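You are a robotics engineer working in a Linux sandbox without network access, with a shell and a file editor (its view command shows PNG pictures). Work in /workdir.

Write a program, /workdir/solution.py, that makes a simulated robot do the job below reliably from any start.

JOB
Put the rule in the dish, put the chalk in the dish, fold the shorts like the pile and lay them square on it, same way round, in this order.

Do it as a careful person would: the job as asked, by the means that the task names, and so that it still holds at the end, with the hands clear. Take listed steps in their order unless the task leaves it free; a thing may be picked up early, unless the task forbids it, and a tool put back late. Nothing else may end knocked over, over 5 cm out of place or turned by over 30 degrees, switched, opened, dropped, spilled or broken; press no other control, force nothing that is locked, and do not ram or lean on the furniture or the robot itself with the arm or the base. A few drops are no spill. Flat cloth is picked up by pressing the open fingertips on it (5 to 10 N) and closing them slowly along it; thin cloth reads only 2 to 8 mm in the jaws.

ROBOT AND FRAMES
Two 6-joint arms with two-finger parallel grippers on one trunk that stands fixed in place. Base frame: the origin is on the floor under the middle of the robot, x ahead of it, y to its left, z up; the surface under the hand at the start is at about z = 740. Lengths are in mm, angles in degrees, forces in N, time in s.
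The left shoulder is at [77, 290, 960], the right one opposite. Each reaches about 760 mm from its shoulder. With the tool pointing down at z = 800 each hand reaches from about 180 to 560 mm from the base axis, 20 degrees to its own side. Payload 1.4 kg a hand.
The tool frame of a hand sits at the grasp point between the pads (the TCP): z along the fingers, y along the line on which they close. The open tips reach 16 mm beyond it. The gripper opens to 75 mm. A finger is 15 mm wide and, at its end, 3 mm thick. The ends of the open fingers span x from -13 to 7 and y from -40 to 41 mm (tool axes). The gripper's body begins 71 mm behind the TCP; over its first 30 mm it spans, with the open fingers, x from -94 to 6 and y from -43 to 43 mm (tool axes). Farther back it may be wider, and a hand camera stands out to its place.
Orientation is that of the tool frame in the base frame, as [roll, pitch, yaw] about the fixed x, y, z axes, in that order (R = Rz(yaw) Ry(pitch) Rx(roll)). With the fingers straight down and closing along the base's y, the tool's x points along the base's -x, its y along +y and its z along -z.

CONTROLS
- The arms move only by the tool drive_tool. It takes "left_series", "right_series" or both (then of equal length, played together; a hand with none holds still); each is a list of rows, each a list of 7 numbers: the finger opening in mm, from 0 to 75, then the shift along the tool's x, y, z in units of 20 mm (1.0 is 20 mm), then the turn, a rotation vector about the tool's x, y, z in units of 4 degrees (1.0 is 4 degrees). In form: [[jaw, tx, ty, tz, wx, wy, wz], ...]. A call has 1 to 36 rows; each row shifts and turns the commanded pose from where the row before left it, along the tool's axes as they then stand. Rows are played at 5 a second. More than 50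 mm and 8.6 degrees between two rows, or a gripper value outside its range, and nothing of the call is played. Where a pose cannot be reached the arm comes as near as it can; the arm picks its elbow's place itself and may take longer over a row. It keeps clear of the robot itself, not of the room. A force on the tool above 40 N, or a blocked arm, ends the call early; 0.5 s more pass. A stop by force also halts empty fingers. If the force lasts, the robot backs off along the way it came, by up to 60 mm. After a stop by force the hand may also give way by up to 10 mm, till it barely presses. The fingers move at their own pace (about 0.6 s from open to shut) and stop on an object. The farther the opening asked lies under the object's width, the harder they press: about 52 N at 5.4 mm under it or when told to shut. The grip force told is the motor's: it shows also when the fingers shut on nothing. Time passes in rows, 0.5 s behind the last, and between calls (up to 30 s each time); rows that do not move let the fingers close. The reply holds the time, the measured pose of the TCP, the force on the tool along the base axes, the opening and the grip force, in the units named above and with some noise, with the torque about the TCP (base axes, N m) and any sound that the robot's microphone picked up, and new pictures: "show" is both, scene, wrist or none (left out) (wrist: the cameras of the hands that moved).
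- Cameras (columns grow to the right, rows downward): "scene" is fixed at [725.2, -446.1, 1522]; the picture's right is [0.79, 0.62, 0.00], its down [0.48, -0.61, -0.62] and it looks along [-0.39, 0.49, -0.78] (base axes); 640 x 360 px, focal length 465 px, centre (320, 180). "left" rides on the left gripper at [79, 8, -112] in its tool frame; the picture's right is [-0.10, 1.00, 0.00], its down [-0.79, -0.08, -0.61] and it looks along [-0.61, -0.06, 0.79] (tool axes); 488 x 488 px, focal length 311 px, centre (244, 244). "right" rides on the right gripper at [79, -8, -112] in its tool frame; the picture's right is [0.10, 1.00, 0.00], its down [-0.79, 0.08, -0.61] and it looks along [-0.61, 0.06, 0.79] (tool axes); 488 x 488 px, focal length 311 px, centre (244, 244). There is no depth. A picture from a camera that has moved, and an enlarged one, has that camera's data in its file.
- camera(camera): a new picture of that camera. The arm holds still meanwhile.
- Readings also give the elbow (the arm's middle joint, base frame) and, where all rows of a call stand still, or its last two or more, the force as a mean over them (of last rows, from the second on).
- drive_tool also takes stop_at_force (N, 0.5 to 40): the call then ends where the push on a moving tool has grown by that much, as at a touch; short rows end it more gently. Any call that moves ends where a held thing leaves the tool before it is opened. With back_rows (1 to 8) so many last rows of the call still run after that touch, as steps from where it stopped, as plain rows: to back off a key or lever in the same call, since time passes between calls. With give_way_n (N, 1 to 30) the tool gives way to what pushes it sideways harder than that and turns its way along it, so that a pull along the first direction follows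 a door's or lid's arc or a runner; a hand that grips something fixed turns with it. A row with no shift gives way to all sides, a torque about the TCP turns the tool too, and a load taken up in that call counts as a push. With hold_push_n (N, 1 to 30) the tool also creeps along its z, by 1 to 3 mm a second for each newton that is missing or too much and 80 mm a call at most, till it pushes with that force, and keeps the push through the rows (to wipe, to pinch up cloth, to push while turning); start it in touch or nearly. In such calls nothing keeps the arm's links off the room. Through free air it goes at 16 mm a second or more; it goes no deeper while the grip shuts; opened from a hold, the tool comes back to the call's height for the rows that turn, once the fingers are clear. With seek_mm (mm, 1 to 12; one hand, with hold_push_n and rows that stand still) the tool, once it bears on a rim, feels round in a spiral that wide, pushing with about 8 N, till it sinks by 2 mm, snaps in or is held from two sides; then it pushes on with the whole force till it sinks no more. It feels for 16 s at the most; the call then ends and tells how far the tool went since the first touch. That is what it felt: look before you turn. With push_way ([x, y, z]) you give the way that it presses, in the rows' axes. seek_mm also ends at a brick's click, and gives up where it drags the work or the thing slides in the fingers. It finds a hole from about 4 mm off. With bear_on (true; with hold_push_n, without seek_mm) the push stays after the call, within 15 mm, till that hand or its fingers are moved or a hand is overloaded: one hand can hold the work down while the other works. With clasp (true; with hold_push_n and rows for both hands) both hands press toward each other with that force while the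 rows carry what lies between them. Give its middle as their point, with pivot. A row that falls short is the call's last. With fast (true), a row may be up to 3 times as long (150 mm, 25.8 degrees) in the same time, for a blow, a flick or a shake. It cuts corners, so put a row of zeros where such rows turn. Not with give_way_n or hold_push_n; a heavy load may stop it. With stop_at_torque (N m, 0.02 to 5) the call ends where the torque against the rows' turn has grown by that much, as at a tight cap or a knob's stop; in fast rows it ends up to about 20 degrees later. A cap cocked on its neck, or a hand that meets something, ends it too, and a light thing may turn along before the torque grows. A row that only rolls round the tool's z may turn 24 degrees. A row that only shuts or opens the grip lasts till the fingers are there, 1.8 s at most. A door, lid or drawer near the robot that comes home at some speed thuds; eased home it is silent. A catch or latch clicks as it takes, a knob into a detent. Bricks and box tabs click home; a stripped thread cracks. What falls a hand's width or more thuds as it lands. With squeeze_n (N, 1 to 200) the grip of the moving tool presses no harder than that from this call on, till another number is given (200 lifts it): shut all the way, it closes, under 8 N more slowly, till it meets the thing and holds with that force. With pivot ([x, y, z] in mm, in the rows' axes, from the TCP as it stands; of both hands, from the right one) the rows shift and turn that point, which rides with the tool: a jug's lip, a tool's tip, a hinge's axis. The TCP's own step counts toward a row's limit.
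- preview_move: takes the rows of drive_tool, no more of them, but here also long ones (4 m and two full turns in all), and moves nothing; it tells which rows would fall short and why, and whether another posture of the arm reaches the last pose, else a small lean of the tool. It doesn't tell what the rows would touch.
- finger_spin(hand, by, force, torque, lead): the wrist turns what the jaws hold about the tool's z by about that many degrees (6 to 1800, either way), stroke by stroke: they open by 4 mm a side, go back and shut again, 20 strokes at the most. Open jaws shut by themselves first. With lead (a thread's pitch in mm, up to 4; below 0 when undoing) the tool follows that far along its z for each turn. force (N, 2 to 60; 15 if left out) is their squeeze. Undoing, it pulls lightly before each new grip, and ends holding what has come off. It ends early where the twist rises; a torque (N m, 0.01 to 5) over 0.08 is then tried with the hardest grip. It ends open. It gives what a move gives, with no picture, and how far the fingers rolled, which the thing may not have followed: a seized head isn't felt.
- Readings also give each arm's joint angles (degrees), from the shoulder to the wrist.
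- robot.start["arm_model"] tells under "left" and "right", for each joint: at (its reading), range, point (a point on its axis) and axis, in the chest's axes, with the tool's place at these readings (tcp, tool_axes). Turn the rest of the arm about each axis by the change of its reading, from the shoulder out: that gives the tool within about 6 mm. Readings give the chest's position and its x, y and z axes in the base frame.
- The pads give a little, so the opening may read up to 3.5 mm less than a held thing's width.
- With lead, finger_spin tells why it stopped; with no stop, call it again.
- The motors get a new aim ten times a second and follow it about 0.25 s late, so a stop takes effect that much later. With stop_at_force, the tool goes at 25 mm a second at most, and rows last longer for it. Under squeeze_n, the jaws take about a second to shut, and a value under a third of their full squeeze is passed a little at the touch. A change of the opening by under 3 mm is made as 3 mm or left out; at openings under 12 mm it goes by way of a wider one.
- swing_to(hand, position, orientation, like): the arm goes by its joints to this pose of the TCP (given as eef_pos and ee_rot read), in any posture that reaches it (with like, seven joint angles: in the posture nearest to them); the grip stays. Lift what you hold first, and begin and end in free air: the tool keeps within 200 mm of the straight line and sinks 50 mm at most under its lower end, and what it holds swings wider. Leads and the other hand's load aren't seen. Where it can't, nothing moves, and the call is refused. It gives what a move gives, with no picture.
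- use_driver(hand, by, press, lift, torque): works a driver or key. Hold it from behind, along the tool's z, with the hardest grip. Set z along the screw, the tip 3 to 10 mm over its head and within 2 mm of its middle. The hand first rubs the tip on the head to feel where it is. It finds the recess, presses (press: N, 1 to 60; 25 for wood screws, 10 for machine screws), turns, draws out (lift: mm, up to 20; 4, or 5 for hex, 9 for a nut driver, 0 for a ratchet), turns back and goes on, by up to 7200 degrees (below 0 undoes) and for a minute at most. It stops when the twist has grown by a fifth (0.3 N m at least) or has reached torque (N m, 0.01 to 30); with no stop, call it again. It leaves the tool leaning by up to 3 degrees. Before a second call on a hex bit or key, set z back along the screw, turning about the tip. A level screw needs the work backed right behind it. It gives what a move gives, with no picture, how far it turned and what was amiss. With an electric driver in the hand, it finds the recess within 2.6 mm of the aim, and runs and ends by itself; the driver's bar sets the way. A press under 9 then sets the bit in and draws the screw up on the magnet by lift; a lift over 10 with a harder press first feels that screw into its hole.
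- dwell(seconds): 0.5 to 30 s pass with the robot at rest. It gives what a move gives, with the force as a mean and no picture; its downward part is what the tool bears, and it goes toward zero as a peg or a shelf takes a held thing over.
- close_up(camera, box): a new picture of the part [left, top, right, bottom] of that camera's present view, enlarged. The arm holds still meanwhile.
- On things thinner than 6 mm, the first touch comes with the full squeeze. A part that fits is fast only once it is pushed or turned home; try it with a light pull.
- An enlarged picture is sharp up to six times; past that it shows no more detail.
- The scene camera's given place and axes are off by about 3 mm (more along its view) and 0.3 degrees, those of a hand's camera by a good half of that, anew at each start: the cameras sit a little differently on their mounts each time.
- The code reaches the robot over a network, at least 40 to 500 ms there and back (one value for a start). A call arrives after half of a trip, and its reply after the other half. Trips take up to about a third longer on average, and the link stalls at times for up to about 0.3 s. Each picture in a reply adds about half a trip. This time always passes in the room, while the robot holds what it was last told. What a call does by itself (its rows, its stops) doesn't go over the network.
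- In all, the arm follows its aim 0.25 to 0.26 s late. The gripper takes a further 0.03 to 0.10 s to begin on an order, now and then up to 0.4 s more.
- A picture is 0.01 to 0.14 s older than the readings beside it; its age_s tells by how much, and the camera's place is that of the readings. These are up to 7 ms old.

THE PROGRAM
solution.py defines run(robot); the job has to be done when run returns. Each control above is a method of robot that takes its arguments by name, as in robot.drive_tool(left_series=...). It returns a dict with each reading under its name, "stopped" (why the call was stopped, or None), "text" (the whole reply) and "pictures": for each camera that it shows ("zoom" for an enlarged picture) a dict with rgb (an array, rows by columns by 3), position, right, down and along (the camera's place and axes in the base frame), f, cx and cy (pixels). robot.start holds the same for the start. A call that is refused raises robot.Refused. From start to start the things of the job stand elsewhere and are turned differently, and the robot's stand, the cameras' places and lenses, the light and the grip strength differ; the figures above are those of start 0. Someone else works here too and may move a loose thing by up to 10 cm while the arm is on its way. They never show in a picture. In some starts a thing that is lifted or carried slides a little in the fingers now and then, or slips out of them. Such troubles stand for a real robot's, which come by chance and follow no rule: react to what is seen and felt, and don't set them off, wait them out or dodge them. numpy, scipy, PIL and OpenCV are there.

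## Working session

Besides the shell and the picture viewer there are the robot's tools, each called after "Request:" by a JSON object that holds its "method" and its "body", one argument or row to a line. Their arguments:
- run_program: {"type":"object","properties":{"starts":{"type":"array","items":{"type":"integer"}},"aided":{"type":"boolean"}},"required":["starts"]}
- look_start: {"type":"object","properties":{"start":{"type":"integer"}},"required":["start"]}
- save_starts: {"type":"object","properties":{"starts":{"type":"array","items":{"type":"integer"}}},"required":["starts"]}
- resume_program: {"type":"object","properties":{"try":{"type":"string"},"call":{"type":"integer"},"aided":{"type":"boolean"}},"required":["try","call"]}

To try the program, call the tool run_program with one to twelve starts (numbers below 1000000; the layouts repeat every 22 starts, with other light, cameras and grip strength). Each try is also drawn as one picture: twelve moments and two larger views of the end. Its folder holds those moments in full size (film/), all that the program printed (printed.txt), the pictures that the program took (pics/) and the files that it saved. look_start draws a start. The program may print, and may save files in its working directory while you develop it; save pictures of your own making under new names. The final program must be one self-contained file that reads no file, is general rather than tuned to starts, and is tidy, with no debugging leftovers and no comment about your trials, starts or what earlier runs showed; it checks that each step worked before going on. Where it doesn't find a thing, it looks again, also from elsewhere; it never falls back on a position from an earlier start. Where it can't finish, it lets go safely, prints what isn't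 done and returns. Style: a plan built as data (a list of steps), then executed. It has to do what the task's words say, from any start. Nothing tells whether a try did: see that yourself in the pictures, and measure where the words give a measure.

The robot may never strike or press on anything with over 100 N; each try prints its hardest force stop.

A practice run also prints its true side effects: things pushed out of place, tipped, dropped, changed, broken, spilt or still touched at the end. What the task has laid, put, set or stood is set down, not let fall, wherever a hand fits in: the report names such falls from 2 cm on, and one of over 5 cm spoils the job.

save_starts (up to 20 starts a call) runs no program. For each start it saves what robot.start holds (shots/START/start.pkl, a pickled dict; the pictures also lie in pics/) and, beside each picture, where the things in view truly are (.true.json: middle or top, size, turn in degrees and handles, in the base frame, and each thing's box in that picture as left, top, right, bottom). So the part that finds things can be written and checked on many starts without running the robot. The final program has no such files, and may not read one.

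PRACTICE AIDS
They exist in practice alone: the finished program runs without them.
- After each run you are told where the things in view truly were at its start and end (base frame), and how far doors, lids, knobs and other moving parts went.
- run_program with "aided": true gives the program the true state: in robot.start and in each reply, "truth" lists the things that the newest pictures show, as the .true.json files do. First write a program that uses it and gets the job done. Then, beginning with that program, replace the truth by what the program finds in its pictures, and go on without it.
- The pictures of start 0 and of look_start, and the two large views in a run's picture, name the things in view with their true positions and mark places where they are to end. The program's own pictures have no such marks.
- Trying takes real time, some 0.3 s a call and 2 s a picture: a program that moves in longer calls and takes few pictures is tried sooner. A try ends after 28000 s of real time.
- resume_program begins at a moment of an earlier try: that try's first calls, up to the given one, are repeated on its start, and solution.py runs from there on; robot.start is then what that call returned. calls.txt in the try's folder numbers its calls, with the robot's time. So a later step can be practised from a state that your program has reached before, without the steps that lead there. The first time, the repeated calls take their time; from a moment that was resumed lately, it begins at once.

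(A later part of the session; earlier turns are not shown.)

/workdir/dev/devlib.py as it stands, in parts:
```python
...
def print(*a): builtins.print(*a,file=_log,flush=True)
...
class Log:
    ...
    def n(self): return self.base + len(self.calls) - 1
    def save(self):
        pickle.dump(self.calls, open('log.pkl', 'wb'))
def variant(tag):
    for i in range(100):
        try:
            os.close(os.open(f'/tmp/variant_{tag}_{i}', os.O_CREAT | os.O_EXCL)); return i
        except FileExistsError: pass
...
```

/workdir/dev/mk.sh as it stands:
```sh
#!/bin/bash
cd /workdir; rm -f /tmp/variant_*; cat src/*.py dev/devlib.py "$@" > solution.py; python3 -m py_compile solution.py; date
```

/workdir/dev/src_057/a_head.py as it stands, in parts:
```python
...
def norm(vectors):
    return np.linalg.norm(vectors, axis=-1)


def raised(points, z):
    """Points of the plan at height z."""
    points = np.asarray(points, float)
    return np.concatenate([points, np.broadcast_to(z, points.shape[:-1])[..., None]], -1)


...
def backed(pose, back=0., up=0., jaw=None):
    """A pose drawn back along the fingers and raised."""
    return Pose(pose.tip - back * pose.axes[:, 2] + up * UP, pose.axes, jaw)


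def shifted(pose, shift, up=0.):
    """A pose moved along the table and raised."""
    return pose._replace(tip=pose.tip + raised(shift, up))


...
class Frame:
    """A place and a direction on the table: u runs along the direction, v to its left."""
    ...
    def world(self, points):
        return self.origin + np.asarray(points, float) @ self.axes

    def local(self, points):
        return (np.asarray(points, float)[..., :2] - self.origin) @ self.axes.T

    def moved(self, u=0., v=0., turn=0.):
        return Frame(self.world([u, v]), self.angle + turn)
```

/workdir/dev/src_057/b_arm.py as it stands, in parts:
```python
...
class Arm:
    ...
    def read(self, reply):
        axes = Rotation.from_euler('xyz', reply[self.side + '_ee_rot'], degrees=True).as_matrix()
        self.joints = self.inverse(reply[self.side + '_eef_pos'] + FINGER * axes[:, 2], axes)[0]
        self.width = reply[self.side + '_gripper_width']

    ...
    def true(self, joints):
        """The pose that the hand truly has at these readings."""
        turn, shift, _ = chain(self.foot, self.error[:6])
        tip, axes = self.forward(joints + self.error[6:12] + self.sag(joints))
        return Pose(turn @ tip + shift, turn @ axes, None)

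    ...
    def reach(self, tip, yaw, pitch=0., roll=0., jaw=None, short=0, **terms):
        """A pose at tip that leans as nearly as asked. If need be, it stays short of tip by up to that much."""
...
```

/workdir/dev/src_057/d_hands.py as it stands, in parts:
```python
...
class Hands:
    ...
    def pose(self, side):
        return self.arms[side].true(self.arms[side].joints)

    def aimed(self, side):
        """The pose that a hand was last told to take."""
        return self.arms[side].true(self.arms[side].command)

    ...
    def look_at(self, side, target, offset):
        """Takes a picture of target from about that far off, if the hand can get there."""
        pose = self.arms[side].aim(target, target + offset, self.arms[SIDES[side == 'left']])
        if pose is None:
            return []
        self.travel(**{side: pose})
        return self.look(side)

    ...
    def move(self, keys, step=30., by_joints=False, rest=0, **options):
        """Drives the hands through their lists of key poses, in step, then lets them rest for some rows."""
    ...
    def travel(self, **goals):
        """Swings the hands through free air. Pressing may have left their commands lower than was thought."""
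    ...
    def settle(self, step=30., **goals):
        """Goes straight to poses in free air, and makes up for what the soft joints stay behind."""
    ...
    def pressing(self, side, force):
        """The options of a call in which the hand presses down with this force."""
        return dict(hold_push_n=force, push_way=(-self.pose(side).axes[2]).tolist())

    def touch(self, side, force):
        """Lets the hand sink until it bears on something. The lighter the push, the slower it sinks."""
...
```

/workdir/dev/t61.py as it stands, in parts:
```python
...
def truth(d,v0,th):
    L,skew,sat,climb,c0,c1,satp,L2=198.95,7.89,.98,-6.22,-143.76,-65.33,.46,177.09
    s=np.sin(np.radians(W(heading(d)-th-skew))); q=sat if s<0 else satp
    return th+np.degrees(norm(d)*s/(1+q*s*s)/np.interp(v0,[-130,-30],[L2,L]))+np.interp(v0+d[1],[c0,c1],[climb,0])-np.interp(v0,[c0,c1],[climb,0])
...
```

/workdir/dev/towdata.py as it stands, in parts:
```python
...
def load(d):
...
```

```bash
cd /workdir && cat > dev/t74.py <<'E'
exec(open('/workdir/dev/off.py').read())
import re,glob
def fold(t,f):
    P=f.local(np.array(t['own_corners']+[t['neck']])); d=P[4]-P[2]; d/=norm(d); return (P[2]+P[3])/2+196*d
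R=[]
for d in sorted(sum([glob.glob('/workdir/runs/%s_start*'%a) for a in sys.argv[1:]],[])):
    txt=open(d+'/my.txt').read(); L=pickle.load(open(d+'/log.pkl','rb'))
    try:
        a=int(re.search(r'checkpoint locate_folded call (\d+)',txt)[1]); b=int(re.search(r'checkpoint lay_on_pile call (\d+)',txt)[1])
        f=np.array(re.search(r'LAID.* pile F\((.*?)\)',txt)[1].split(),float); f=Frame(f[:2],f[2])
    except Exception: continue
    pe=np.array(re.search(r'pile est \[(.*?)\] (\S+)',txt)[1].split(),float)
    W=[]
    for m in re.finditer(r'track (\d+) F\((.*?)\) -> F\((.*?)\) sd \[(.*?)\] z (\S+)',txt):
        i=int(m[1])
        if a-2<=i<b:
            t=[x for x in L[i][2]['truth']+L[i-1][2]['truth'] if x['name']=='work shorts']
            if not t: continue
            e=f.local(np.array(m[3].split(),float)[:2]); F=fold(t[0],f); W.append((F,e-F,float(m[5]),t[0]['neck'][2]))
    tips=[(i,L[i][2]['true_tips']['right'][0],L[i][2]['right_gripper_width']) for i in range(a,b) if 'true_tips' in L[i][2] and 'right_series' in L[i][1]]
    i,tip,_=[x for x in tips if x[2]<20][-1]
    t=[x for k in range(b,len(L)) for x in L[k][2].get('truth',[]) if x['name']=='work shorts'][0]; F=fold(t,f)
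    sw=max(float(x) for x in re.findall(r'tow \d+ grip .* angle (\S+) end',txt))-f.angle; end=float(re.findall(r'tow \d+ grip .* end (\S+)',txt)[-1])
    print('%-12s pile %4d %4d %3d R %d swing %2d planend %4.1f pe %s | tip %s F %s | last watch F %s err %s z %d/%d | errs %s'%(d.split('/')[-1],*f.origin,f.angle,norm(tip[:2]-[77,-290]),sw,end,pe.round().astype(int),f.local(tip).round().astype(int),F.round().astype(int),W[-1][0].round().astype(int),W[-1][1].round().astype(int),W[-1][2],W[-1][3],[w[1].round().astype(int).tolist() for w in W[-4:-1]]))
    R.append(dict(run=d,pile=f.origin,ang=f.angle,R=norm(tip[:2]-[77,-290]),sw=sw,end=end,pe=pe,tip=f.local(tip),F=F,W=W))
pickle.dump(R,open('/workdir/dev/t74.pkl','wb'))
E
python3 dev/t74.py 054 055 056 057 | sort -k7 -n
```

```text
057_start216 pile  646 -457  -7 R 483 swing 51 planend -1.1 pe [ 1 -1] | tip [-255 -255] F [-11  -3] | last watch F [ 44 117] err [  2 -12] z 748/755 | errs [[10, -6], [8, -8], [12, -9]]
054_start40  pile  646 -457  -7 R 484 swing 47 planend -1.9 pe [-1 -1] | tip [-257 -260] F [-12  -1] | last watch F [ 60 110] err [  5 -15] z 748/751 | errs [[11, -6], [10, -9], [10, -11]]
055_start62  pile  646 -457  -7 R 484 swing 51 planend -3.1 pe [0 0] | tip [-252 -255] F [-7  0] | last watch F [ 69 131] err [  9 -12] z 748/749 | errs [[7, -4], [4, -5], [10, -7]]
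055_start40  pile  646 -457  -7 R 491 swing 51 planend -3.2 pe [-1 -2] | tip [-252 -264] F [-18   6] | last watch F [ 60 133] err [ 12 -15] z 748/746 | errs [[6, -5], [6, -7], [10, -12]]
056_start50  pile  598 -584  -5 R 576 swing 48 planend -1.5 pe [ 2 -3] | tip [-247 -246] F [-7 -1] | last watch F [ 59 161] err [  4 -13] z 749/757 | errs [[9, -5], [7, -9], [5, -10]]
055_start50  pile  598 -584  -5 R 586 swing 49 planend -3.3 pe [ 2 -2] | tip [-254 -261] F [-19   9] | last watch F [ 74 126] err [ 12 -16] z 748/749 | errs [[9, -5], [5, -9], [8, -12]]
055_start57  pile  613 -573  -1 R 592 swing 42 planend -3.3 pe [-5  1] | tip [-261 -249] F [-7  3] | last watch F [ 72 119] err [ -2 -10] z 747/748 | errs [[7, -4], [2, -12], [-3, -9]]
055_start45  pile  603 -596  -4 R 593 swing 47 planend -3.3 pe [-2  0] | tip [-247 -243] F [-17  14] | last watch F [ 63 124] err [ 14 -16] z 748/757 | errs [[5, 0], [-1, 1], [-1, -4]]
056_start17  pile  501 -653  -3 R 606 swing 36 planend -1.3 pe [-6 -4] | tip [-263 -239] F [-18  10] | last watch F [ 44 127] err [ -1 -20] z 748/756 | errs [[1, -8], [2, -9], [6, -13]]
057_start199 pile  603 -597  -4 R 609 swing 47 planend -0.9 pe [-2 -3] | tip [-260 -268] F [-24   1] | last watch F [ 34 113] err [  0 -11] z 751/743 | errs [[5, -2], [4, -8], [1, -10]]
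055_start34  pile  607 -709 -18 R 611 swing 66 planend -3.3 pe [-10  -5] | tip [-263 -251] F [-41  23] | last watch F [ 50 137] err [ 23 -38] z 748/757 | errs [[-10, -7], [-9, -10], [13, -21]]
054_start17  pile  501 -653  -3 R 612 swing 36 planend -1.9 pe [-5 -4] | tip [-258 -244] F [-27  17] | last watch F [ 56 118] err [ -3 -24] z 748/755 | errs [[4, -9], [1, -8], [3, -14]]
054_start34  pile  607 -709 -18 R 612 swing 66 planend -1.9 pe [-10  -6] | tip [-262 -251] F [-40  26] | last watch F [ 52 143] err [ 11 -30] z 748/759 | errs [[-8, -6], [-12, -12], [4, -16]]
054_start39  pile  500 -653  -3 R 613 swing 27 planend -1.7 pe [-1  0] | tip [-254 -243] F [ -5 -13] | last watch F [ 54 146] err [  4 -11] z 748/758 | errs [[6, -3], [10, -8], [8, -7]]
056_start56  pile  606 -710 -18 R 613 swing 70 planend -1.6 pe [-5 -1] | tip [-254 -246] F [-31  25] | last watch F [ 54 141] err [ 15 -21] z 749/757 | errs [[-8, 2], [-6, -4], [2, -6]]
057_start211 pile  613 -573  -1 R 614 swing 36 planend -1.6 pe [-5 -4] | tip [-253 -268] F [-17   3] | last watch F [ 50 129] err [  2 -15] z 749/744 | errs [[1, -3], [4, -2], [13, -15]]
054_start12  pile  606 -710 -18 R 617 swing 65 planend -2.1 pe [-6  3] | tip [-253 -250] F [-33  24] | last watch F [ 47 129] err [ 18 -24] z 748/756 | errs [[-6, -3], [-3, -13], [4, -10]]
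056_start12  pile  603 -707 -17 R 617 swing 66 planend -1.8 pe [-1  0] | tip [-249 -245] F [-28  20] | last watch F [ 47 131] err [ 29 -29] z 749/756 | errs [[-9, 1], [-1, -6], [10, -13]]
055_start56  pile  606 -710 -18 R 618 swing 70 planend -3.7 pe [-4 -2] | tip [-258 -255] F [-35  27] | last watch F [ 61 123] err [ 18 -36] z 748/758 | errs [[-5, -4], [-5, -6], [5, -15]]
056_start48  pile  581 -642  -5 R 618 swing 50 planend -1.4 pe [ 1 -2] | tip [-246 -240] F [-33  25] | last watch F [ 42 166] err [ 20 -14] z 749/758 | errs [[11, -3], [13, -12], [7, -8]]
054_start8   pile  592 -588   1 R 619 swing 39 planend -1.9 pe [-2 -2] | tip [-255 -258] F [-34  18] | last watch F [ 53 132] err [ 16 -19] z 748/744 | errs [[7, 0], [7, -5], [7, -9]]
055_start61  pile  500 -653  -3 R 620 swing 33 planend -3.2 pe [ 5 -4] | tip [-243 -247] F [-2 -4] | last watch F [ 62 144] err [ 11 -12] z 748/759 | errs [[15, -3], [14, -6], [12, -6]]
055_start52  pile  593 -588   1 R 621 swing 38 planend -3.2 pe [-2 -4] | tip [-254 -258] F [-21   7] | last watch F [ 70 130] err [ 12 -23] z 748/746 | errs [[10, -7], [4, -12], [4, -16]]
056_start60  pile  610 -628  -6 R 623 swing 47 planend -1.3 pe [1 0] | tip [-251 -257] F [-26  11] | last watch F [ 44 116] err [ 13 -13] z 747/756 | errs [[12, -1], [12, -2], [18, -10]]
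055_start48  pile  581 -642  -5 R 624 swing 43 planend -3.5 pe [ 1 -2] | tip [-253 -252] F [-31  16] | last watch F [ 59 109] err [ 28 -22] z 747/759 | errs [[11, -2], [5, -3], [21, -13]]
057_start202 pile  581 -642  -5 R 629 swing 41 planend -1.7 pe [ 1 -2] | tip [-248 -255] F [-5 -2] | last watch F [ 67 139] err [ 13 -18] z 748/753 | errs [[8, -5], [7, -3], [6, -12]]
057_start206 pile  593 -588   1 R 629 swing 38 planend -1.1 pe [2 0] | tip [-245 -264] F [-25  17] | last watch F [ 26 149] err [ 10 -11] z 748/742 | errs [[12, 0], [5, -5], [9, -6]]
057_start210 pile  606 -710 -18 R 630 swing 67 planend -1.8 pe [-6  1] | tip [-251 -265] F [-11  -8] | last watch F [ 72 103] err [  0 -21] z 748/752 | errs [[-12, -2], [-14, -7], [-5, -11]]
056_start9   pile  618 -567   6 R 633 swing 34 planend -1.9 pe [-2 -4] | tip [-257 -248] F [-12   4] | last watch F [ 72 132] err [  0 -17] z 748/756 | errs [[2, -6], [1, -6], [-1, -11]]
054_start9   pile  618 -567   6 R 635 swing 33 planend -2.3 pe [-2 -4] | tip [-264 -253] F [-11   0] | last watch F [ 74 127] err [  0 -16] z 748/749 | errs [[1, -7], [0, -11], [-1, -11]]
057_start218 pile  542 -634   2 R 636 swing 29 planend -1.1 pe [-5 -1] | tip [-248 -242] F [-16   4] | last watch F [ 47 128] err [ -2 -17] z 747/758 | errs [[2, -3], [4, -5], [4, -9]]
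057_start217 pile  525 -639   2 R 638 swing 30 planend -1.5 pe [7 0] | tip [-248 -245] F [-4 -3] | last watch F [ 58 115] err [  4 -11] z 748/757 | errs [[8, -2], [9, -3], [9, -6]]
054_start19  pile  525 -639   2 R 639 swing 33 planend -2.2 pe [ 8 -1] | tip [-253 -247] F [-25   9] | last watch F [ 65 135] err [ 11 -11] z 749/757 | errs [[10, -3], [8, -4], [7, -6]]
054_start2   pile  592 -579   7 R 645 swing 28 planend -1.8 pe [4 4] | tip [-242 -251] F [-12   6] | last watch F [ 57 121] err [ 12 -18] z 747/758 | errs [[10, -4], [12, -7], [10, -12]]
056_start63  pile  525 -639   2 R 645 swing 32 planend -1.5 pe [ 7 -3] | tip [-256 -255] F [-4 -9] | last watch F [ 56 121] err [  3 -12] z 749/745 | errs [[10, -6], [10, -7], [9, -11]]
054_start20  pile  542 -634   2 R 647 swing 26 planend -1.5 pe [-5 -4] | tip [-263 -258] F [-15  -4] | last watch F [ 55 118] err [  1 -23] z 747/745 | errs [[2, -7], [3, -8], [2, -16]]
054_start21  pile  584 -617   5 R 651 swing 35 planend -1.6 pe [7 2] | tip [-254 -242] F [-14   5] | last watch F [ 65 132] err [ 4 -3] z 748/756 | errs [[9, -1], [7, 3], [5, -4]]
056_start58  pile  600 -678  -5 R 655 swing 52 planend -1.5 pe [8 9] | tip [-245 -236] F [-24  16] | last watch F [ 58 134] err [10  1] z 747/756 | errs [[10, -2], [4, 9], [14, 1]]
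054_start43  pile  584 -617   5 R 660 swing 38 planend -1.5 pe [8 2] | tip [-251 -250] F [-22  12] | last watch F [ 63 156] err [ 6 -5] z 749/751 | errs [[8, -4], [8, 0], [6, -2]]
055_start47  pile  535 -638   6 R 660 swing 26 planend -3.8 pe [-3  0] | tip [-256 -245] F [ -3 -16] | last watch F [ 81 125] err [ -3 -11] z 749/757 | errs [[2, -4], [0, -4], [-2, -4]]
057_start209 pile  500 -643   7 R 662 swing 26 planend -1.8 pe [ 4 -2] | tip [-255 -248] F [ -3 -10] | last watch F [ 73 122] err [  5 -15] z 748/760 | errs [[7, -1], [3, -5], [8, -8]]
056_start43  pile  584 -617   5 R 663 swing 34 planend -1.1 pe [9 2] | tip [-248 -252] F [  1 -10] | last watch F [ 61 118] err [ 2 -1] z 748/745 | errs [[14, -3], [11, -5], [8, -3]]
057_start212 pile  600 -678  -5 R 674 swing 54 planend -1.4 pe [13  7] | tip [-234 -252] F [-13   3] | last watch F [ 70 160] err [21 -1] z 748/750 | errs [[10, 4], [11, 4], [12, 4]]
056_start55  pile  501 -643   7 R 676 swing 23 planend -1.8 pe [ 0 -3] | tip [-263 -264] F [ -4 -16] | last watch F [ 82 116] err [ -1 -18] z 749/745 | errs [[4, -6], [5, -10], [1, -11]]
056_start7   pile  587 -657   3 R 684 swing 38 planend -1.7 pe [5 3] | tip [-245 -245] F [-9  6] | last watch F [ 54 119] err [  8 -15] z 747/751 | errs [[9, -6], [5, -5], [10, -8]]
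057_start205 pile  587 -657   3 R 684 swing 35 planend -1.7 pe [ 0 -2] | tip [-251 -248] F [  9 -16] | last watch F [ 82 123] err [ -5 -10] z 750/751 | errs [[2, -6], [0, -3], [-4, -7]]
055_start54  pile  637 -603   8 R 686 swing 40 planend -3.7 pe [0 2] | tip [-251 -247] F [-20   6] | last watch F [ 84 114] err [  1 -15] z 748/759 | errs [[5, -5], [0, -8], [4, -5]]
057_start203 pile  610 -635   8 R 697 swing 42 planend -1.5 pe [ 8 -5] | tip [-246 -241] F [-8 -6] | last watch F [ 65 117] err [  8 -19] z 748/755 | errs [[18, -9], [18, -14], [12, -16]]
```

```bash
cd /workdir && cat > dev/t75.py <<'E'
import pickle,numpy as np
R=pickle.load(open('/workdir/dev/t74.pkl','rb'))
lat=lambda p:(p[0]-p[1])/2**.5; lon=lambda p:(p[0]+p[1])/2**.5
run=np.array([r['run'].split('/')[-1][:3] for r in R])
y=np.array([lat(r['F']) for r in R]); yt=np.array([lat(r['tip']) for r in R])
X=dict(e=[lat(r['W'][-1][1]) for r in R],e2=[lat(r['W'][-2][1]) for r in R],eu=[r['W'][-1][1][0] for r in R],ev=[r['W'][-1][1][1] for r in R],sw=[r['sw'] for r in R],end=[r['end'] for r in R],pe=[lat(r['pe']) for r in R],R=[r['R'] for r in R],ang=[r['ang'] for r in R],
 warp=[(r['sw']*.5-7)*(k=='057') for r,k in zip(R,run)],tip=yt,y=[r['pile'][1] for r in R],x=[r['pile'][0] for r in R],Fl=[lat(r['W'][-1][0]) for r in R])
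def fit(y,keys):
    A=np.c_[np.ones(len(y)),np.array([X[k] for k in keys]).T]; c=np.linalg.lstsq(A,y,rcond=None)[0]; print(dict(zip(['1']+keys,c.round(2))),'sd %.1f -> %.1f'%(y.std(),(y-A@c).std()))
for keys in (['e'],['e','pe'],['sw','warp'],['sw','warp','pe'],['e','pe','sw','warp'],['eu','ev','pe','sw','warp'],['e','pe','sw','warp','R'],['sw','warp','R','x','y','ang'],['e','pe','tip','end','sw','warp'],['e','e2','pe','warp'],['Fl','sw','warp']): fit(y,keys)
print('e:'); e=np.array(X['e'])
for keys in (['sw'],['sw','R','x','y','ang']): fit(e,keys)
print('057 lat',y[run=='057'].round(),y[run=='057'].std())
E
python3 dev/t75.py
```

```text
{'1': np.float64(5.08), 'e': np.float64(-1.22)} sd 16.1 -> 11.4
{'1': np.float64(2.51), 'e': np.float64(-1.12), 'pe': np.float64(1.09)} sd 16.1 -> 10.9
{'1': np.float64(18.27), 'sw': np.float64(-0.85), 'warp': np.float64(0.89)} sd 16.1 -> 11.1
{'1': np.float64(15.89), 'sw': np.float64(-0.8), 'warp': np.float64(0.86), 'pe': np.float64(0.44)} sd 16.1 -> 11.0
{'1': np.float64(13.9), 'e': np.float64(-0.71), 'pe': np.float64(0.52), 'sw': np.float64(-0.46), 'warp': np.float64(0.59)} sd 16.1 -> 9.8
{'1': np.float64(8.48), 'eu': np.float64(-0.78), 'ev': np.float64(0.27), 'pe': np.float64(0.94), 'sw': np.float64(-0.37), 'warp': np.float64(0.55)} sd 16.1 -> 9.6
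{'1': np.float64(34.64), 'e': np.float64(-0.68), 'pe': np.float64(0.56), 'sw': np.float64(-0.51), 'warp': np.float64(0.63), 'R': np.float64(-0.03)} sd 16.1 -> 9.7
{'1': np.float64(43.06), 'sw': np.float64(-0.85), 'warp': np.float64(0.91), 'R': np.float64(-0.03), 'x': np.float64(0.0), 'y': np.float64(0.01), 'ang': np.float64(0.08)} sd 16.1 -> 10.9
{'1': np.float64(5.17), 'e': np.float64(-0.81), 'pe': np.float64(0.68), 'tip': np.float64(-0.0), 'end': np.float64(-4.59), 'sw': np.float64(-0.46), 'warp': np.float64(0.79)} sd 16.1 -> 9.3
{'1': np.float64(-0.27), 'e': np.float64(-1.12), 'e2': np.float64(0.14), 'pe': np.float64(1.01), 'warp': np.float64(0.37)} sd 16.1 -> 10.6
{'1': np.float64(31.79), 'Fl': np.float64(0.37), 'sw': np.float64(-0.75), 'warp': np.float64(0.84)} sd 16.1 -> 9.8
e:
{'1': np.float64(-2.37), 'sw': np.float64(0.44)} sd 9.3 -> 7.3
{'1': np.float64(-18.05), 'sw': np.float64(0.05), 'R': np.float64(-0.01), 'x': np.float64(0.02), 'y': np.float64(-0.04), 'ang': np.float64(-0.52)} sd 9.3 -> 6.9
057 lat [-18.  -3.  -1.  18. -29.   5.  -2. -14. -11.  -6.  -1. -14.] 11.563575626575119
```

```bash
cd /workdir && grep -h "checkpoint lay_on_pile" runs/056_start48/my.txt runs/057_start20[56]/my.txt runs/055_start47/my.txt; cat > dev/e28.py <<'E'
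def pile_truth(job):
    p = job.hands.robot.truth['pile1']; return Frame(p['centre'][:2], p['yaw'] + 90).moved(139, 158.5)
def ints(a): return np.round(a).astype(int).tolist()
def rep(job, tag):
    h = job.hands; t = h.robot.truth['work shorts']; f = job.true; P = np.array(t['own_corners'] + [t['neck']]); tip = h.pose('right').tip
    print(tag, h.robot.n(), 'tip', ints(f.local(tip)), round(tip[2]), 'w', round(h.arms['right'].width), 'F', ints(h.robot.last['right_ft_force']), 'corners', ints(f.local(np.array(t['corners']))), 'own', ints(f.local(P)), 'z', ints(P[:, 2]), 'top', t['top_z'], 'pile', f.local(pile_truth(job).origin))
def view(job):
    job.hands.look_at('right', raised(job.true.world([-139, -158]), 780), [-40, 40, 400]); rep(job, 'view')
def at(job, u, v, z, jaw=None, yaw=-90, pitch=0, roll=30, **k):
    f = job.true
    return job.hands.arms['right'].reach(raised(f.world([u, v]), z), f.angle + yaw, pitch, roll, jaw, floor=z + 15, room=5, **k)
def body(job):
    h = job.hands; v = variant('a'); job.true = pile_truth(job); print('variant', v); view(job)
    if v == 0:
        h.travel(right=at(job, -35, 75, 860, 0, level=.2)); h.settle(right=at(job, -35, 75, 766, level=.2)); rep(job, 'down')
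        for y in (45, 30, 20, 10):
            h.settle(8., right=at(job, -35, y, 766, level=.2)); rep(job, 'push')
        h.move(dict(right=[at(job, -35, 60, 775, level=.2), at(job, -35, 60, 860, level=.2)]), 15.)
    if v in (1, 2):
        h.travel(right=at(job, -35, -130, 870, 0)); h.settle(right=at(job, -35, -130, 805)); rep(job, 'above')
        if v == 1: h.touch('right', 4)
        else: h.settle(8., right=at(job, -35, -130, 779))
        rep(job, 'down')
        for _ in range(3):
            h.move(dict(right=[shifted(h.aimed('right'), -10 * job.true.v)]), 6., **(h.pressing('right', 4) if v == 1 else {})); rep(job, 'stroke')
        h.move(dict(right=[backed(h.aimed('right'), 0, 80)]), 15.)
    view(job)
E
dev/mk.sh dev/e28.py
```

```text
== checkpoint lay_on_pile call 255 clock 405.7 real 1794
== checkpoint lay_on_pile call 251 clock 494.4 real 1539
== checkpoint lay_on_pile call 231 clock 381.1 real 1211
== checkpoint lay_on_pile call 245 clock 374.7 real 1509
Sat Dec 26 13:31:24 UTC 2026
```

```bash
cd /workdir && grep "checkpoint lay_on_pile" runs/056_start48/my.txt runs/057_start20[56]/my.txt runs/055_start47/my.txt; sed -n 228,234p runs/057_start206/calls.txt | cut -c1-150; head -3 runs/057_start206/calls.txt | cut -c1-200
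```

```text
runs/056_start48/my.txt:== checkpoint lay_on_pile call 255 clock 405.7 real 1794
runs/057_start205/my.txt:== checkpoint lay_on_pile call 251 clock 494.4 real 1539
runs/057_start206/my.txt:== checkpoint lay_on_pile call 231 clock 381.1 real 1211
runs/055_start47/my.txt:== checkpoint lay_on_pile call 245 clock 374.7 real 1509
228 375.7 s drive_tool
229 380.1 s drive_tool
230 380.2 s close_up
231 381.1 s drive_tool
232 385.2 s drive_tool
233 385.3 s camera
234 386.9 s drive_tool
1 3.8 s drive_tool
2 3.9 s camera
3 4.1 s camera
```

Request:
{"method": "resume_program", "body": {
  "try": "057_start206",
  "call": 231,
  "aided": true
}}

```text
start 206: the program ran to its end; ended at 406 s after 12 calls; force stops 0; side effects: none; picture: runs/059_start206/film.png
truly, at the start (base frame, mm): rule middle [501.0, 187.0, 751.0], turned -96.0 degrees; crew dish top [354.0, 227.0, 744.0], turned -69.0 degrees; chalk middle [657.0, 239.0, 751.0], turned 46.0 degrees; work shorts middle [518.0, -210.0, 743.0], its own corners (two of the hem, then the upper outer ends) [[309.0, 127.0, 746.0], [253.0, -505.0, 746.0], [741.0, -428.0, 747.0], [775.0, -37.0, 751.0]], the middle of its top edge [759.0, -231.0, 742.0], 100% lying open; dish middle [354.0, 227.0, 754.0], turned -69.0 degrees
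truly, at the end (base frame, mm): rule middle [353.0, 205.0, 755.0], turned 20.0 degrees; crew dish top [354.0, 227.0, 744.0], turned -69.0 degrees; chalk middle [343.0, 247.0, 755.0], turned 21.0 degrees; work shorts middle [441.0, -730.0, 781.0], its own corners (two of the hem, then the upper outer ends) [[514.0, -869.0, 773.0], [534.0, -907.0, 764.0], [600.0, -778.0, 777.0], [587.0, -756.0, 793.0]], the middle of its top edge [570.0, -586.0, 781.0], 32% lying open; folded shorts middle [457.0, -749.0, 764.0], turned -89.0 degrees; dish middle [354.0, 227.0, 754.0], turned -69.0 degrees; folded shorts middle [437.0, -752.0, 748.0], turned -91.0 degrees
```

Request:
{"method": "resume_program", "body": {
  "try": "057_start206",
  "call": 231,
  "aided": true
}}

```text
start 206: the program ran to its end; ended at 403 s after 12 calls; force stops 0; side effects: none; picture: runs/060_start206/film.png
truly, at the start (base frame, mm): rule middle [501.0, 187.0, 751.0], turned -96.0 degrees; crew dish top [354.0, 227.0, 744.0], turned -69.0 degrees; chalk middle [657.0, 239.0, 751.0], turned 46.0 degrees; work shorts middle [518.0, -210.0, 743.0], its own corners (two of the hem, then the upper outer ends) [[309.0, 127.0, 746.0], [253.0, -505.0, 746.0], [741.0, -428.0, 747.0], [775.0, -37.0, 751.0]], the middle of its top edge [759.0, -231.0, 742.0], 100% lying open; dish middle [354.0, 227.0, 754.0], turned -69.0 degrees
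truly, at the end (base frame, mm): rule middle [353.0, 205.0, 755.0], turned 20.0 degrees; crew dish top [354.0, 227.0, 744.0], turned -69.0 degrees; chalk middle [343.0, 247.0, 755.0], turned 21.0 degrees; work shorts middle [441.0, -732.0, 781.0], its own corners (two of the hem, then the upper outer ends) [[514.0, -869.0, 773.0], [534.0, -907.0, 764.0], [600.0, -781.0, 774.0], [579.0, -773.0, 795.0]], the middle of its top edge [577.0, -587.0, 783.0], 32% lying open; dish middle [354.0, 227.0, 754.0], turned -69.0 degrees; folded shorts middle [457.0, -749.0, 764.0], turned -89.0 degrees; folded shorts middle [437.0, -752.0, 748.0], turned -91.0 degrees
```

Request:
{"method": "resume_program", "body": {
  "try": "057_start206",
  "call": 231,
  "aided": true
}}

```text
start 206: the program ran to its end; ended at 400 s after 11 calls; force stops 0; side effects: none; picture: runs/061_start206/film.png
truly, at the start (base frame, mm): rule middle [501.0, 187.0, 751.0], turned -96.0 degrees; crew dish top [354.0, 227.0, 744.0], turned -69.0 degrees; chalk middle [657.0, 239.0, 751.0], turned 46.0 degrees; work shorts middle [518.0, -210.0, 743.0], its own corners (two of the hem, then the upper outer ends) [[309.0, 127.0, 746.0], [253.0, -505.0, 746.0], [741.0, -428.0, 747.0], [775.0, -37.0, 751.0]], the middle of its top edge [759.0, -231.0, 742.0], 100% lying open; dish middle [354.0, 227.0, 754.0], turned -69.0 degrees
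truly, at the end (base frame, mm): rule middle [353.0, 205.0, 755.0], turned 20.0 degrees; crew dish top [354.0, 227.0, 744.0], turned -69.0 degrees; chalk middle [343.0, 247.0, 755.0], turned 21.0 degrees; work shorts middle [441.0, -729.0, 781.0], its own corners (two of the hem, then the upper outer ends) [[514.0, -869.0, 773.0], [534.0, -907.0, 764.0], [601.0, -777.0, 777.0], [587.0, -758.0, 792.0]], the middle of its top edge [575.0, -581.0, 777.0], 32% lying open; folded shorts middle [457.0, -749.0, 764.0], turned -89.0 degrees; dish middle [354.0, 227.0, 754.0], turned -69.0 degrees; folded shorts middle [437.0, -752.0, 748.0], turned -91.0 degrees
```

```bash
cd /workdir; for d in $(ls -d runs/* | tail -3); do echo $d; cat $d/my.txt; done
```

```text
runs/059_start206
resumed from /workdir/runs/057_start206/state_3811.pkl
variant 0
view 233 tip [-213, -120] 1017 w 75 F [-2, 6, -4] corners [[-260, -297], [-65, -318], [-20, 13], [-280, -15]] own [[-84, -279], [-65, -318], [4, -189], [-9, -167], [-18, 7]] z [773, 764, 777, 793, 777] top 804.0 pile [0. 0.]
down 235 tip [-35, 72] 765 w 0 F [0, 0, 1] corners [[-260, -297], [-65, -318], [-20, 13], [-280, -15]] own [[-84, -279], [-65, -318], [4, -189], [-9, -167], [-18, 7]] z [773, 764, 777, 793, 777] top 804.0 pile [0. 0.]
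push 237 tip [-36, 43] 763 w 0 F [4, -3, -2] corners [[-260, -297], [-65, -318], [-23, 11], [-280, -15]] own [[-84, -279], [-65, -318], [4, -189], [-9, -167], [-20, 5]] z [773, 764, 778, 793, 782] top 804.0 pile [0. 0.]
push 238 tip [-35, 29] 766 w 0 F [-5, 4, 2] corners [[-260, -298], [-65, -318], [-20, 3], [-280, -15]] own [[-84, -279], [-65, -318], [3, -189], [-9, -167], [-20, 3]] z [773, 764, 778, 793, 784] top 804.0 pile [0. 0.]
push 239 tip [-34, 20] 766 w 0 F [-5, 5, 1] corners [[-260, -298], [-65, -318], [-21, -2], [-280, -15]] own [[-84, -279], [-65, -318], [3, -190], [-10, -168], [-21, -2]] z [773, 764, 777, 793, 786] top 804.0 pile [0. 0.]
push 240 tip [-34, 9] 767 w 0 F [-6, 5, 2] corners [[-260, -298], [-65, -318], [-19, -6], [-280, -15]] own [[-84, -279], [-65, -318], [3, -190], [-10, -168], [-22, -10]] z [773, 764, 777, 793, 790] top 805.0 pile [0. 0.]
view 243 tip [-211, -117] 1014 w 75 F [0, 1, -3] corners [[-260, -298], [-65, -318], [-23, 3], [-280, -15]] own [[-84, -279], [-65, -318], [3, -190], [-9, -168], [-23, 3]] z [773, 764, 777, 793, 781] top 804.0 pile [0. 0.]
runs/060_start206
resumed from /workdir/runs/057_start206/state_3811.pkl
variant 1
view 233 tip [-213, -117] 1017 w 75 F [-1, 3, -2] corners [[-260, -297], [-65, -318], [-20, 13], [-280, -15]] own [[-84, -279], [-65, -318], [4, -189], [-9, -167], [-18, 7]] z [773, 764, 777, 793, 777] top 804.0 pile [0. 0.]
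above 235 tip [-37, -132] 804 w 0 F [-5, 5, 1] corners [[-260, -297], [-65, -318], [-20, 13], [-280, -15]] own [[-84, -279], [-65, -318], [4, -189], [-9, -167], [-18, 7]] z [773, 764, 777, 793, 777] top 804.0 pile [0. 0.]
down 237 tip [-32, -135] 775 w 0 F [-5, 5, 6] corners [[-260, -297], [-65, -318], [-19, 12], [-280, -15]] own [[-84, -279], [-65, -318], [4, -189], [-9, -169], [-18, 7]] z [773, 764, 777, 791, 776] top 801.0 pile [0. 0.]
stroke 238 tip [-28, -145] 776 w 0 F [-6, 7, 4] corners [[-260, -297], [-65, -318], [-18, 9], [-279, -15]] own [[-84, -279], [-65, -318], [4, -190], [-3, -173], [-18, 6]] z [773, 764, 776, 791, 775] top 803.0 pile [0. 0.]
stroke 239 tip [-23, -156] 780 w 0 F [-1, 4, 6] corners [[-260, -297], [-65, -318], [-15, 4], [-276, -16]] own [[-84, -279], [-65, -318], [4, -192], [-1, -180], [-16, 4]] z [773, 764, 773, 790, 777] top 808.0 pile [0. 0.]
  ! call 240 None ['right hand out of reach, approached as far as the arm can: row 1 (row 1: the arm is stretched; short by 2.0 mm and 0.0 degrees)']
stroke 240 tip [-26, -155] 776 w 0 F [0, 3, 4] corners [[-260, -297], [-65, -318], [-15, 3], [-276, -15]] own [[-84, -279], [-65, -318], [4, -192], [-2, -180], [-16, 4]] z [773, 764, 774, 791, 777] top 808.0 pile [0. 0.]
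  ! call 241 None ['right hand out of reach, approached as far as the arm can: row 1 (row 1: the arm is stretched; short by 7.0 mm and 0.0 degrees)']
view 243 tip [-208, -114] 1023 w 74 F [2, -4, 0] corners [[-260, -298], [-65, -318], [-16, 1], [-278, -15]] own [[-84, -279], [-65, -318], [3, -193], [-17, -185], [-16, 1]] z [773, 764, 774, 795, 783] top 806.0 pile [0. 0.]
runs/061_start206
resumed from /workdir/runs/057_start206/state_3811.pkl
variant 2
view 233 tip [-213, -120] 1017 w 75 F [-2, 6, -4] corners [[-260, -297], [-65, -318], [-20, 13], [-280, -15]] own [[-84, -279], [-65, -318], [4, -189], [-9, -167], [-18, 7]] z [773, 764, 777, 793, 777] top 804.0 pile [0. 0.]
above 235 tip [-35, -134] 804 w 0 F [0, -1, 1] corners [[-260, -297], [-65, -318], [-20, 13], [-280, -15]] own [[-84, -279], [-65, -318], [4, -189], [-9, -167], [-18, 7]] z [773, 764, 777, 793, 777] top 804.0 pile [0. 0.]
down 236 tip [-36, -134] 779 w 0 F [0, 0, 3] corners [[-260, -297], [-65, -318], [-20, 13], [-280, -15]] own [[-84, -279], [-65, -318], [4, -189], [-9, -168], [-18, 7]] z [773, 764, 778, 792, 777] top 803.0 pile [0. 0.]
stroke 237 tip [-32, -146] 781 w 0 F [-6, 8, 2] corners [[-260, -297], [-65, -318], [-19, 12], [-280, -15]] own [[-84, -279], [-65, -318], [4, -189], [-9, -170], [-18, 7]] z [773, 764, 777, 790, 776] top 802.0 pile [0. 0.]
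stroke 238 tip [-32, -157] 780 w 0 F [-5, 7, 2] corners [[-260, -297], [-65, -318], [-19, 10], [-280, -15]] own [[-84, -279], [-65, -318], [3, -189], [-10, -172], [-18, 7]] z [773, 764, 777, 789, 777] top 800.0 pile [0. 0.]
  ! call 239 None ['right hand out of reach, approached as far as the arm can: row 2 (row 2: the arm is stretched; short by 5.0 mm and 0.0 degrees)']
stroke 239 tip [-34, -161] 781 w 0 F [0, 0, 2] corners [[-260, -297], [-65, -318], [-19, 10], [-280, -15]] own [[-84, -279], [-65, -318], [3, -189], [-11, -171], [-18, 7]] z [773, 764, 778, 790, 777] top 799.0 pile [0. 0.]
view 242 tip [-211, -117] 1015 w 75 F [2, -5, 3] corners [[-260, -297], [-65, -318], [-19, 11], [-280, -15]] own [[-84, -279], [-65, -318], [4, -189], [-9, -170], [-18, 7]] z [773, 764, 777, 792, 777] top 803.0 pile [0. 0.]
```

```bash
cd /workdir && grep -h "^TOW_AIM\|^TOW_WARP\|^TRAILER\|^HEM_CL" runs/054_start12/solution.py runs/055_start34/solution.py runs/056_start12/solution.py runs/057_start210/solution.py | cut -c1-60; cat > dev/t76.py <<'E'
exec(open('/workdir/dev/off.py').read())
R=pickle.load(open('/workdir/dev/t74.pkl','rb'))
lat=lambda p:(p[0]-p[1])/2**.5
rows=[]
for r in R:
    n=r['run'].split('/')[-1]; s=int(n.split('start')[1]); rows.append([s%22,int(n[:3]),lat(r['F']),r['sw'],r['R'],r['ang'],*r['pile'],lat(r['pe']),r['end']])
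for s,(dish,rule,chalk,own,pile) in eval(open('/workdir/dev/j058.txt').read()).items():
    f=Frame(pile[:2],pile[2]+90).moved(139,158.5); P=f.local(np.array(own,float)); d=P[4]-P[2]; F=(P[2]+P[3])/2+196*d/norm(d)
    rows.append([s%22,58,lat(F),np.nan,norm(f.world([-250,-250])-[77,-290]),f.angle,*f.origin,np.nan,np.nan])
A=np.array(rows); np.save('/workdir/dev/t76.npy',A)
for l in sorted(set(A[:,0]),key=lambda l:A[A[:,0]==l,4].mean()):
    B=A[A[:,0]==l]; print('layout %2d R %d ang %3d pile %d %d sw %4.0f |'%(l,*B[:,4:8].mean(0),np.nanmean(B[:,3]) if np.isfinite(B[:,3]).any() else 0),' '.join('%d:%+d(%s)'%(b[1],b[2],'%+d'%b[8] if b[8]==b[8] else '?') for b in B))
E
python3 dev/t76.py
```

```text
TRAILER_LENGTH = 238.          # towed shorts follow the gri
TRAILER_SKEW = 8.5             # which runs straight when pu
TRAILER_CLIMB = -8.            # and turns by this much as i
TOW_AIM = -2., -12., -1.5      # shift and turn from the pil
HEM_CLEARANCE = -45.           # the grip crosses the pile's
TRAILER_LENGTH = 238.          # towed shorts follow the gri
TRAILER_SKEW = 8.5             # which runs straight when pu
TRAILER_CLIMB = -8.            # and turns by this much as i
TOW_AIM = 5., -17., -3.        # shift and turn from the pil
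HEM_CLEARANCE = -45.           # the grip crosses the pile's
TRAILER_LENGTH = 195.          # towed shorts follow the gri
TRAILER_SKEW = 8.              # which runs straight when pu
TRAILER_CLIMB = -6.2           # and turns by this much as i
TOW_AIM = -1., -11., -1.5      # shift and turn from the pil
HEM_CLEARANCE = -45.           # the grip crosses the pile's
TRAILER_LENGTH = 195.          # towed shorts follow the gri
TRAILER_SKEW = 8.              # which runs straight when pu
TRAILER_CLIMB = -6.2           # and turns by this much as i
TOW_AIM = 0., 7., -1.5         # shift and turn from the pil
TOW_WARP = .5                  # for each degree of their wi
HEM_CLEARANCE = -45.           # the grip crosses the pile's
layout 18 R 485 ang  -7 pile 646 -457 sw   50 | 54:-7(+0) 55:-16(+0) 55:-4(+0) 57:-5(+1)
layout  6 R 580 ang  -5 pile 598 -584 sw   49 | 55:-19(+3) 56:-4(+2) 58:-20(?)
layout  1 R 600 ang  -4 pile 603 -597 sw   47 | 55:-21(-1) 57:-17(+0) 58:-17(?)
layout 13 R 603 ang  -1 pile 613 -573 sw   39 | 55:-7(-4) 57:-14(+0)
layout 17 R 612 ang  -3 pile 500 -653 sw   33 | 54:-30(+0) 54:+5(+0) 55:+1(+6) 56:-19(-1)
layout 12 R 617 ang -17 pile 606 -709 sw   67 | 54:-40(-6) 54:-46(-2) 55:-45(-3) 55:-44(-1) 56:-33(+0) 56:-39(-3) 57:-1(-4)
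layout  8 R 621 ang   1 pile 592 -588 sw   39 | 54:-36(+0) 55:-19(+1) 57:-29(+1) 58:-18(?)
layout 16 R 623 ang  -6 pile 610 -628 sw   48 | 56:-26(+1)
layout  4 R 624 ang  -5 pile 581 -642 sw   45 | 55:-33(+2) 56:-41(+1) 57:-2(+1) 58:-18(?)
layout  0 R 625 ang   4 pile 518 -612 sw    0 | 58:-9(?)
layout  9 R 635 ang   6 pile 618 -567 sw   34 | 54:-8(+1) 56:-10(+1) 58:-5(?)
layout 19 R 641 ang   2 pile 525 -639 sw   32 | 54:-23(+5) 56:+3(+6) 57:+0(+5)
layout 20 R 641 ang   2 pile 542 -634 sw   28 | 54:-7(+0) 57:-14(-3)
layout  2 R 643 ang   7 pile 592 -579 sw   28 | 54:-13(+0) 58:-6(?)
layout 21 R 658 ang   5 pile 584 -617 sw   36 | 54:-13(+3) 54:-24(+4) 56:+7(+5)
layout  3 R 663 ang   6 pile 535 -638 sw   26 | 55:+9(-2) 58:+14(?)
layout 14 R 664 ang  -5 pile 600 -678 sw   53 | 56:-28(+0) 57:-10(+4)
layout 11 R 668 ang   7 pile 500 -643 sw   25 | 56:+8(+1) 57:+4(+4) 58:+5(?)
layout  7 R 685 ang   3 pile 587 -657 sw   37 | 56:-10(+1) 57:+17(+0) 58:+13(?)
layout 10 R 688 ang   8 pile 637 -603 sw   40 | 55:-18(+0) 58:+18(?)
layout  5 R 701 ang   8 pile 610 -635 sw   42 | 57:-1(+8) 58:+15(?)
```

```bash
cd /workdir && cat > dev/t77.py <<'E'
exec(open('/workdir/dev/off.py').read())
import re
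R=pickle.load(open('/workdir/dev/t74.pkl','rb'))
lat=lambda p:(p[0]-p[1])/2**.5; lon=lambda p:(p[0]+p[1])/2**.5
AIM={'054':(-2,-12,-1.5),'055':(5,-17,-3),'056':(-1,-11,-1.5),'057':(0,7,-1.5)}
for r in R:
    d=r['run']; txt=open(d+'/my.txt').read(); L=pickle.load(open(d+'/log.pkl','rb')); f=Frame(r['pile'],r['ang']); k=d.split('/')[-1][:3]
    T=[]
    for m in re.findall(r'tow (\d+) grip .* to go (\d+) angle (\S+) end (\S+)',txt):
        c=L[int(m[0])+1][2]; T.append([*f.local(c['true_tips']['right'][0]),float(m[2])-f.angle])
    T=np.array(T); o=np.argsort(T[:,1])
    r['a']={v:np.interp(v,T[o,1],T[o,2]) for v in (0,-50,-100,-150,-200)}; r['u']={v:np.interp(v,T[o,1],T[o,0]) for v in (0,-50,-100,-150,-200)}
    aim=np.array(AIM[k][:2],float); aim[1]-=.5*r['sw']*(k=='057'); r['aim']=aim; r['k']=k
pickle.dump(R,open('/workdir/dev/t77.pkl','wb'))
X=dict(sw=[r['sw'] for r in R],R=[max(r['R'],600) for r in R],ang=[r['ang'] for r in R],pe=[lat(r['pe']) for r in R],new=[r['k']>='056' for r in R],e=[lat(r['W'][-1][1]) for r in R],aim=[lat(r['aim']) for r in R])
for v in (0,-50,-100,-150,-200): X['a%d'%-v]=[r['a'][v] for r in R]; X['u%d'%-v]=[r['u'][v] for r in R]
def fit(y,keys):
    A=np.c_[np.ones(len(y)),np.array([X[k] for k in keys],float).T]; c=np.linalg.lstsq(A,y,rcond=None)[0]; print({k:round(float(x),2) for k,x in zip(['1']+keys,c)},'sd %.1f -> %.1f'%(y.std(),(y-A@c).std())); return y-A@c
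y=np.array([lat(r['F']-r['aim']) for r in R])
for k in ('sw','R','ang','a0','a50','a100','a150','a200','u0','u50','u100','u150','u200'): fit(y,[k,'new'])
for ks in (['a150','sw'],['a150','R'],['a150','pe'],['a150','e'],['a150','e','pe'],['sw','R'],['a150','u150'],['a200','u200'],['a100','u100']): fit(y,ks+['new'])
print('lon'); y=np.array([lon(r['F']-r['aim']) for r in R])
for k in ('sw','a150'): fit(y,[k,'new'])
print('tip lat'); y=np.array([lat(r['tip']-r['aim']) for r in R])
for k in ('sw','a150'): fit(y,[k,'new'])
E
python3 dev/t77.py
```

```text
{'1': 8.06, 'sw': -0.9, 'new': 10.94} sd 16.6 -> 10.7
{'1': -177.57, 'R': 0.23, 'new': 7.69} sd 16.6 -> 14.5
{'1': -26.78, 'ang': 1.31, 'new': 9.96} sd 16.6 -> 12.0
{'1': 24.02, 'a0': -1.39, 'new': 8.16} sd 16.6 -> 12.0
{'1': 20.4, 'a50': -1.42, 'new': 6.57} sd 16.6 -> 13.6
{'1': -9.35, 'a100': -0.83, 'new': 9.21} sd 16.6 -> 14.9
{'1': -29.63, 'a150': -0.29, 'new': 12.5} sd 16.6 -> 15.6
{'1': -33.5, 'a200': -0.81, 'new': 14.02} sd 16.6 -> 15.6
{'1': -38.62, 'u0': -0.59, 'new': 8.18} sd 16.6 -> 12.9
{'1': -44.41, 'u50': -0.5, 'new': 6.07} sd 16.6 -> 14.0
{'1': -47.62, 'u100': -0.27, 'new': 8.61} sd 16.6 -> 14.9
{'1': -34.12, 'u150': -0.02, 'new': 11.44} sd 16.6 -> 15.7
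{'1': -52.65, 'u200': -0.1, 'new': 12.25} sd 16.6 -> 15.6
{'1': 9.86, 'a150': -0.38, 'sw': -0.91, 'new': 12.72} sd 16.6 -> 10.5
{'1': -195.26, 'a150': 0.26, 'R': 0.26, 'new': 6.05} sd 16.6 -> 14.4
{'1': -29.19, 'a150': -0.55, 'pe': 2.16, 'new': 11.08} sd 16.6 -> 14.2
{'1': -0.25, 'a150': -0.94, 'e': -1.41, 'new': 9.19} sd 16.6 -> 9.8
{'1': -1.82, 'a150': -1.08, 'e': -1.32, 'pe': 1.5, 'new': 8.42} sd 16.6 -> 8.8
{'1': -31.95, 'sw': -0.85, 'R': 0.06, 'new': 10.07} sd 16.6 -> 10.6
{'1': 39.65, 'a150': -1.75, 'u150': 0.41, 'new': 12.96} sd 16.6 -> 15.3
{'1': -18.67, 'a200': -1.06, 'u200': 0.07, 'new': 14.08} sd 16.6 -> 15.5
{'1': -16.76, 'a100': -0.68, 'u100': -0.06, 'new': 9.03} sd 16.6 -> 14.8
lon
{'1': -3.0, 'sw': 0.09, 'new': 0.68} sd 3.4 -> 3.2
{'1': 0.45, 'a150': 0.1, 'new': 0.2} sd 3.4 -> 3.3
tip lat
{'1': -10.97, 'sw': -0.06, 'new': 5.31} sd 6.5 -> 5.9
{'1': -14.61, 'a150': 0.26, 'new': 4.1} sd 6.5 -> 5.7
```

```bash
cd /workdir && cat > dev/t78.py <<'E'
import numpy as np
A=np.load('/workdir/dev/t76.npy'); lat=lambda p:(p[0]-p[1])/2**.5
for r in A:
    if r[3]!=r[3]: B=A[(A[:,0]==r[0])&np.isfinite(A[:,3])]; r[3]=B[:,3].mean() if len(B) else 28
AIM={54:(-2,-12),55:(5,-17),56:(-1,-11),57:(0,7),58:(0,7)}
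aim=np.array([lat(np.array(AIM[int(r[1])])-[0,.5*r[3]*(r[1]>=57)]) for r in A])
Rl={l:A[A[:,0]==l,4].mean() for l in set(A[:,0])}; R=np.array([Rl[l] for l in A[:,0]])
X=dict(sw=A[:,3]-40,h=np.maximum(R-640,0),h620=np.maximum(R-620,0),ang=A[:,5],new=A[:,1]>=56,now=A[:,1]>=57,py=A[:,7]+620,px=A[:,6]-580)
def fit(y,keys,m):
    M=np.c_[np.ones(len(y)),np.array([X[k] for k in keys],float).T][m]; c=np.linalg.lstsq(M,y[m],rcond=None)[0]; s=(y[m]-M@c).std(); se=s*np.sqrt(np.diag(np.linalg.inv(M.T@M)))
    print(m.sum(),{k:'%.2f+-%.2f'%(x,e) for k,x,e in zip(['1']+keys,c,se)},'sd %.1f -> %.1f'%(y[m].std(),s))
y=A[:,2]-aim
for m in (A[:,1]>0,):
    for ks in (['sw'],['sw','h'],['sw','h620'],['sw','ang'],['sw','h','ang'],['sw','px','py','ang']): fit(y,ks+['new','now'],m)
print('raw, present settings')
for ks in (['sw'],['h'],['sw','h'],['sw','h620'],['ang'],['ang','py'],['sw','px','py','ang']): fit(A[:,2],ks,A[:,1]>=57)
E
python3 dev/t78.py
```

```text
60 {'1': '-27.87+-2.32', 'sw': '-0.91+-0.12', 'new': '8.62+-3.96', 'now': '5.16+-4.01'} sd 17.5 -> 11.2
60 {'1': '-29.63+-2.11', 'sw': '-0.82+-0.11', 'h': '0.31+-0.08', 'new': '6.96+-3.55', 'now': '3.84+-3.59'} sd 17.5 -> 10.0
60 {'1': '-30.95+-2.24', 'sw': '-0.75+-0.12', 'h620': '0.22+-0.06', 'new': '6.52+-3.60', 'now': '4.51+-3.61'} sd 17.5 -> 10.1
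60 {'1': '-27.22+-2.35', 'sw': '-0.64+-0.25', 'ang': '0.49+-0.41', 'new': '8.24+-3.93', 'now': '4.74+-3.98'} sd 17.5 -> 11.1
60 {'1': '-31.51+-2.30', 'sw': '-1.26+-0.27', 'h': '0.43+-0.10', 'ang': '-0.88+-0.48', 'new': '6.99+-3.46', 'now': '4.06+-3.50'} sd 17.5 -> 9.7
60 {'1': '-27.50+-2.40', 'sw': '-0.83+-0.49', 'px': '0.03+-0.08', 'py': '0.00+-0.04', 'ang': '0.28+-0.59', 'new': '8.86+-4.04', 'now': '4.31+-4.03'} sd 17.5 -> 11.0
raw, present settings
24 {'1': '-4.70+-2.61', 'sw': '-0.33+-0.26'} sd 13.2 -> 12.7
24 {'1': '-11.64+-2.18', 'h': '0.46+-0.08'} sd 13.2 -> 8.6
24 {'1': '-11.64+-2.11', 'sw': '-0.22+-0.17', 'h': '0.45+-0.08'} sd 13.2 -> 8.4
24 {'1': '-14.15+-2.27', 'sw': '-0.07+-0.17', 'h620': '0.36+-0.06'} sd 13.2 -> 8.0
24 {'1': '-5.15+-2.42', 'ang': '0.94+-0.38'} sd 13.2 -> 11.8
24 {'1': '-4.89+-2.22', 'ang': '0.98+-0.35', 'py': '-0.10+-0.05'} sd 13.2 -> 10.8
24 {'1': '-5.12+-2.17', 'sw': '0.11+-0.65', 'px': '0.06+-0.11', 'py': '-0.12+-0.06', 'ang': '1.25+-0.74'} sd 13.2 -> 10.4
```

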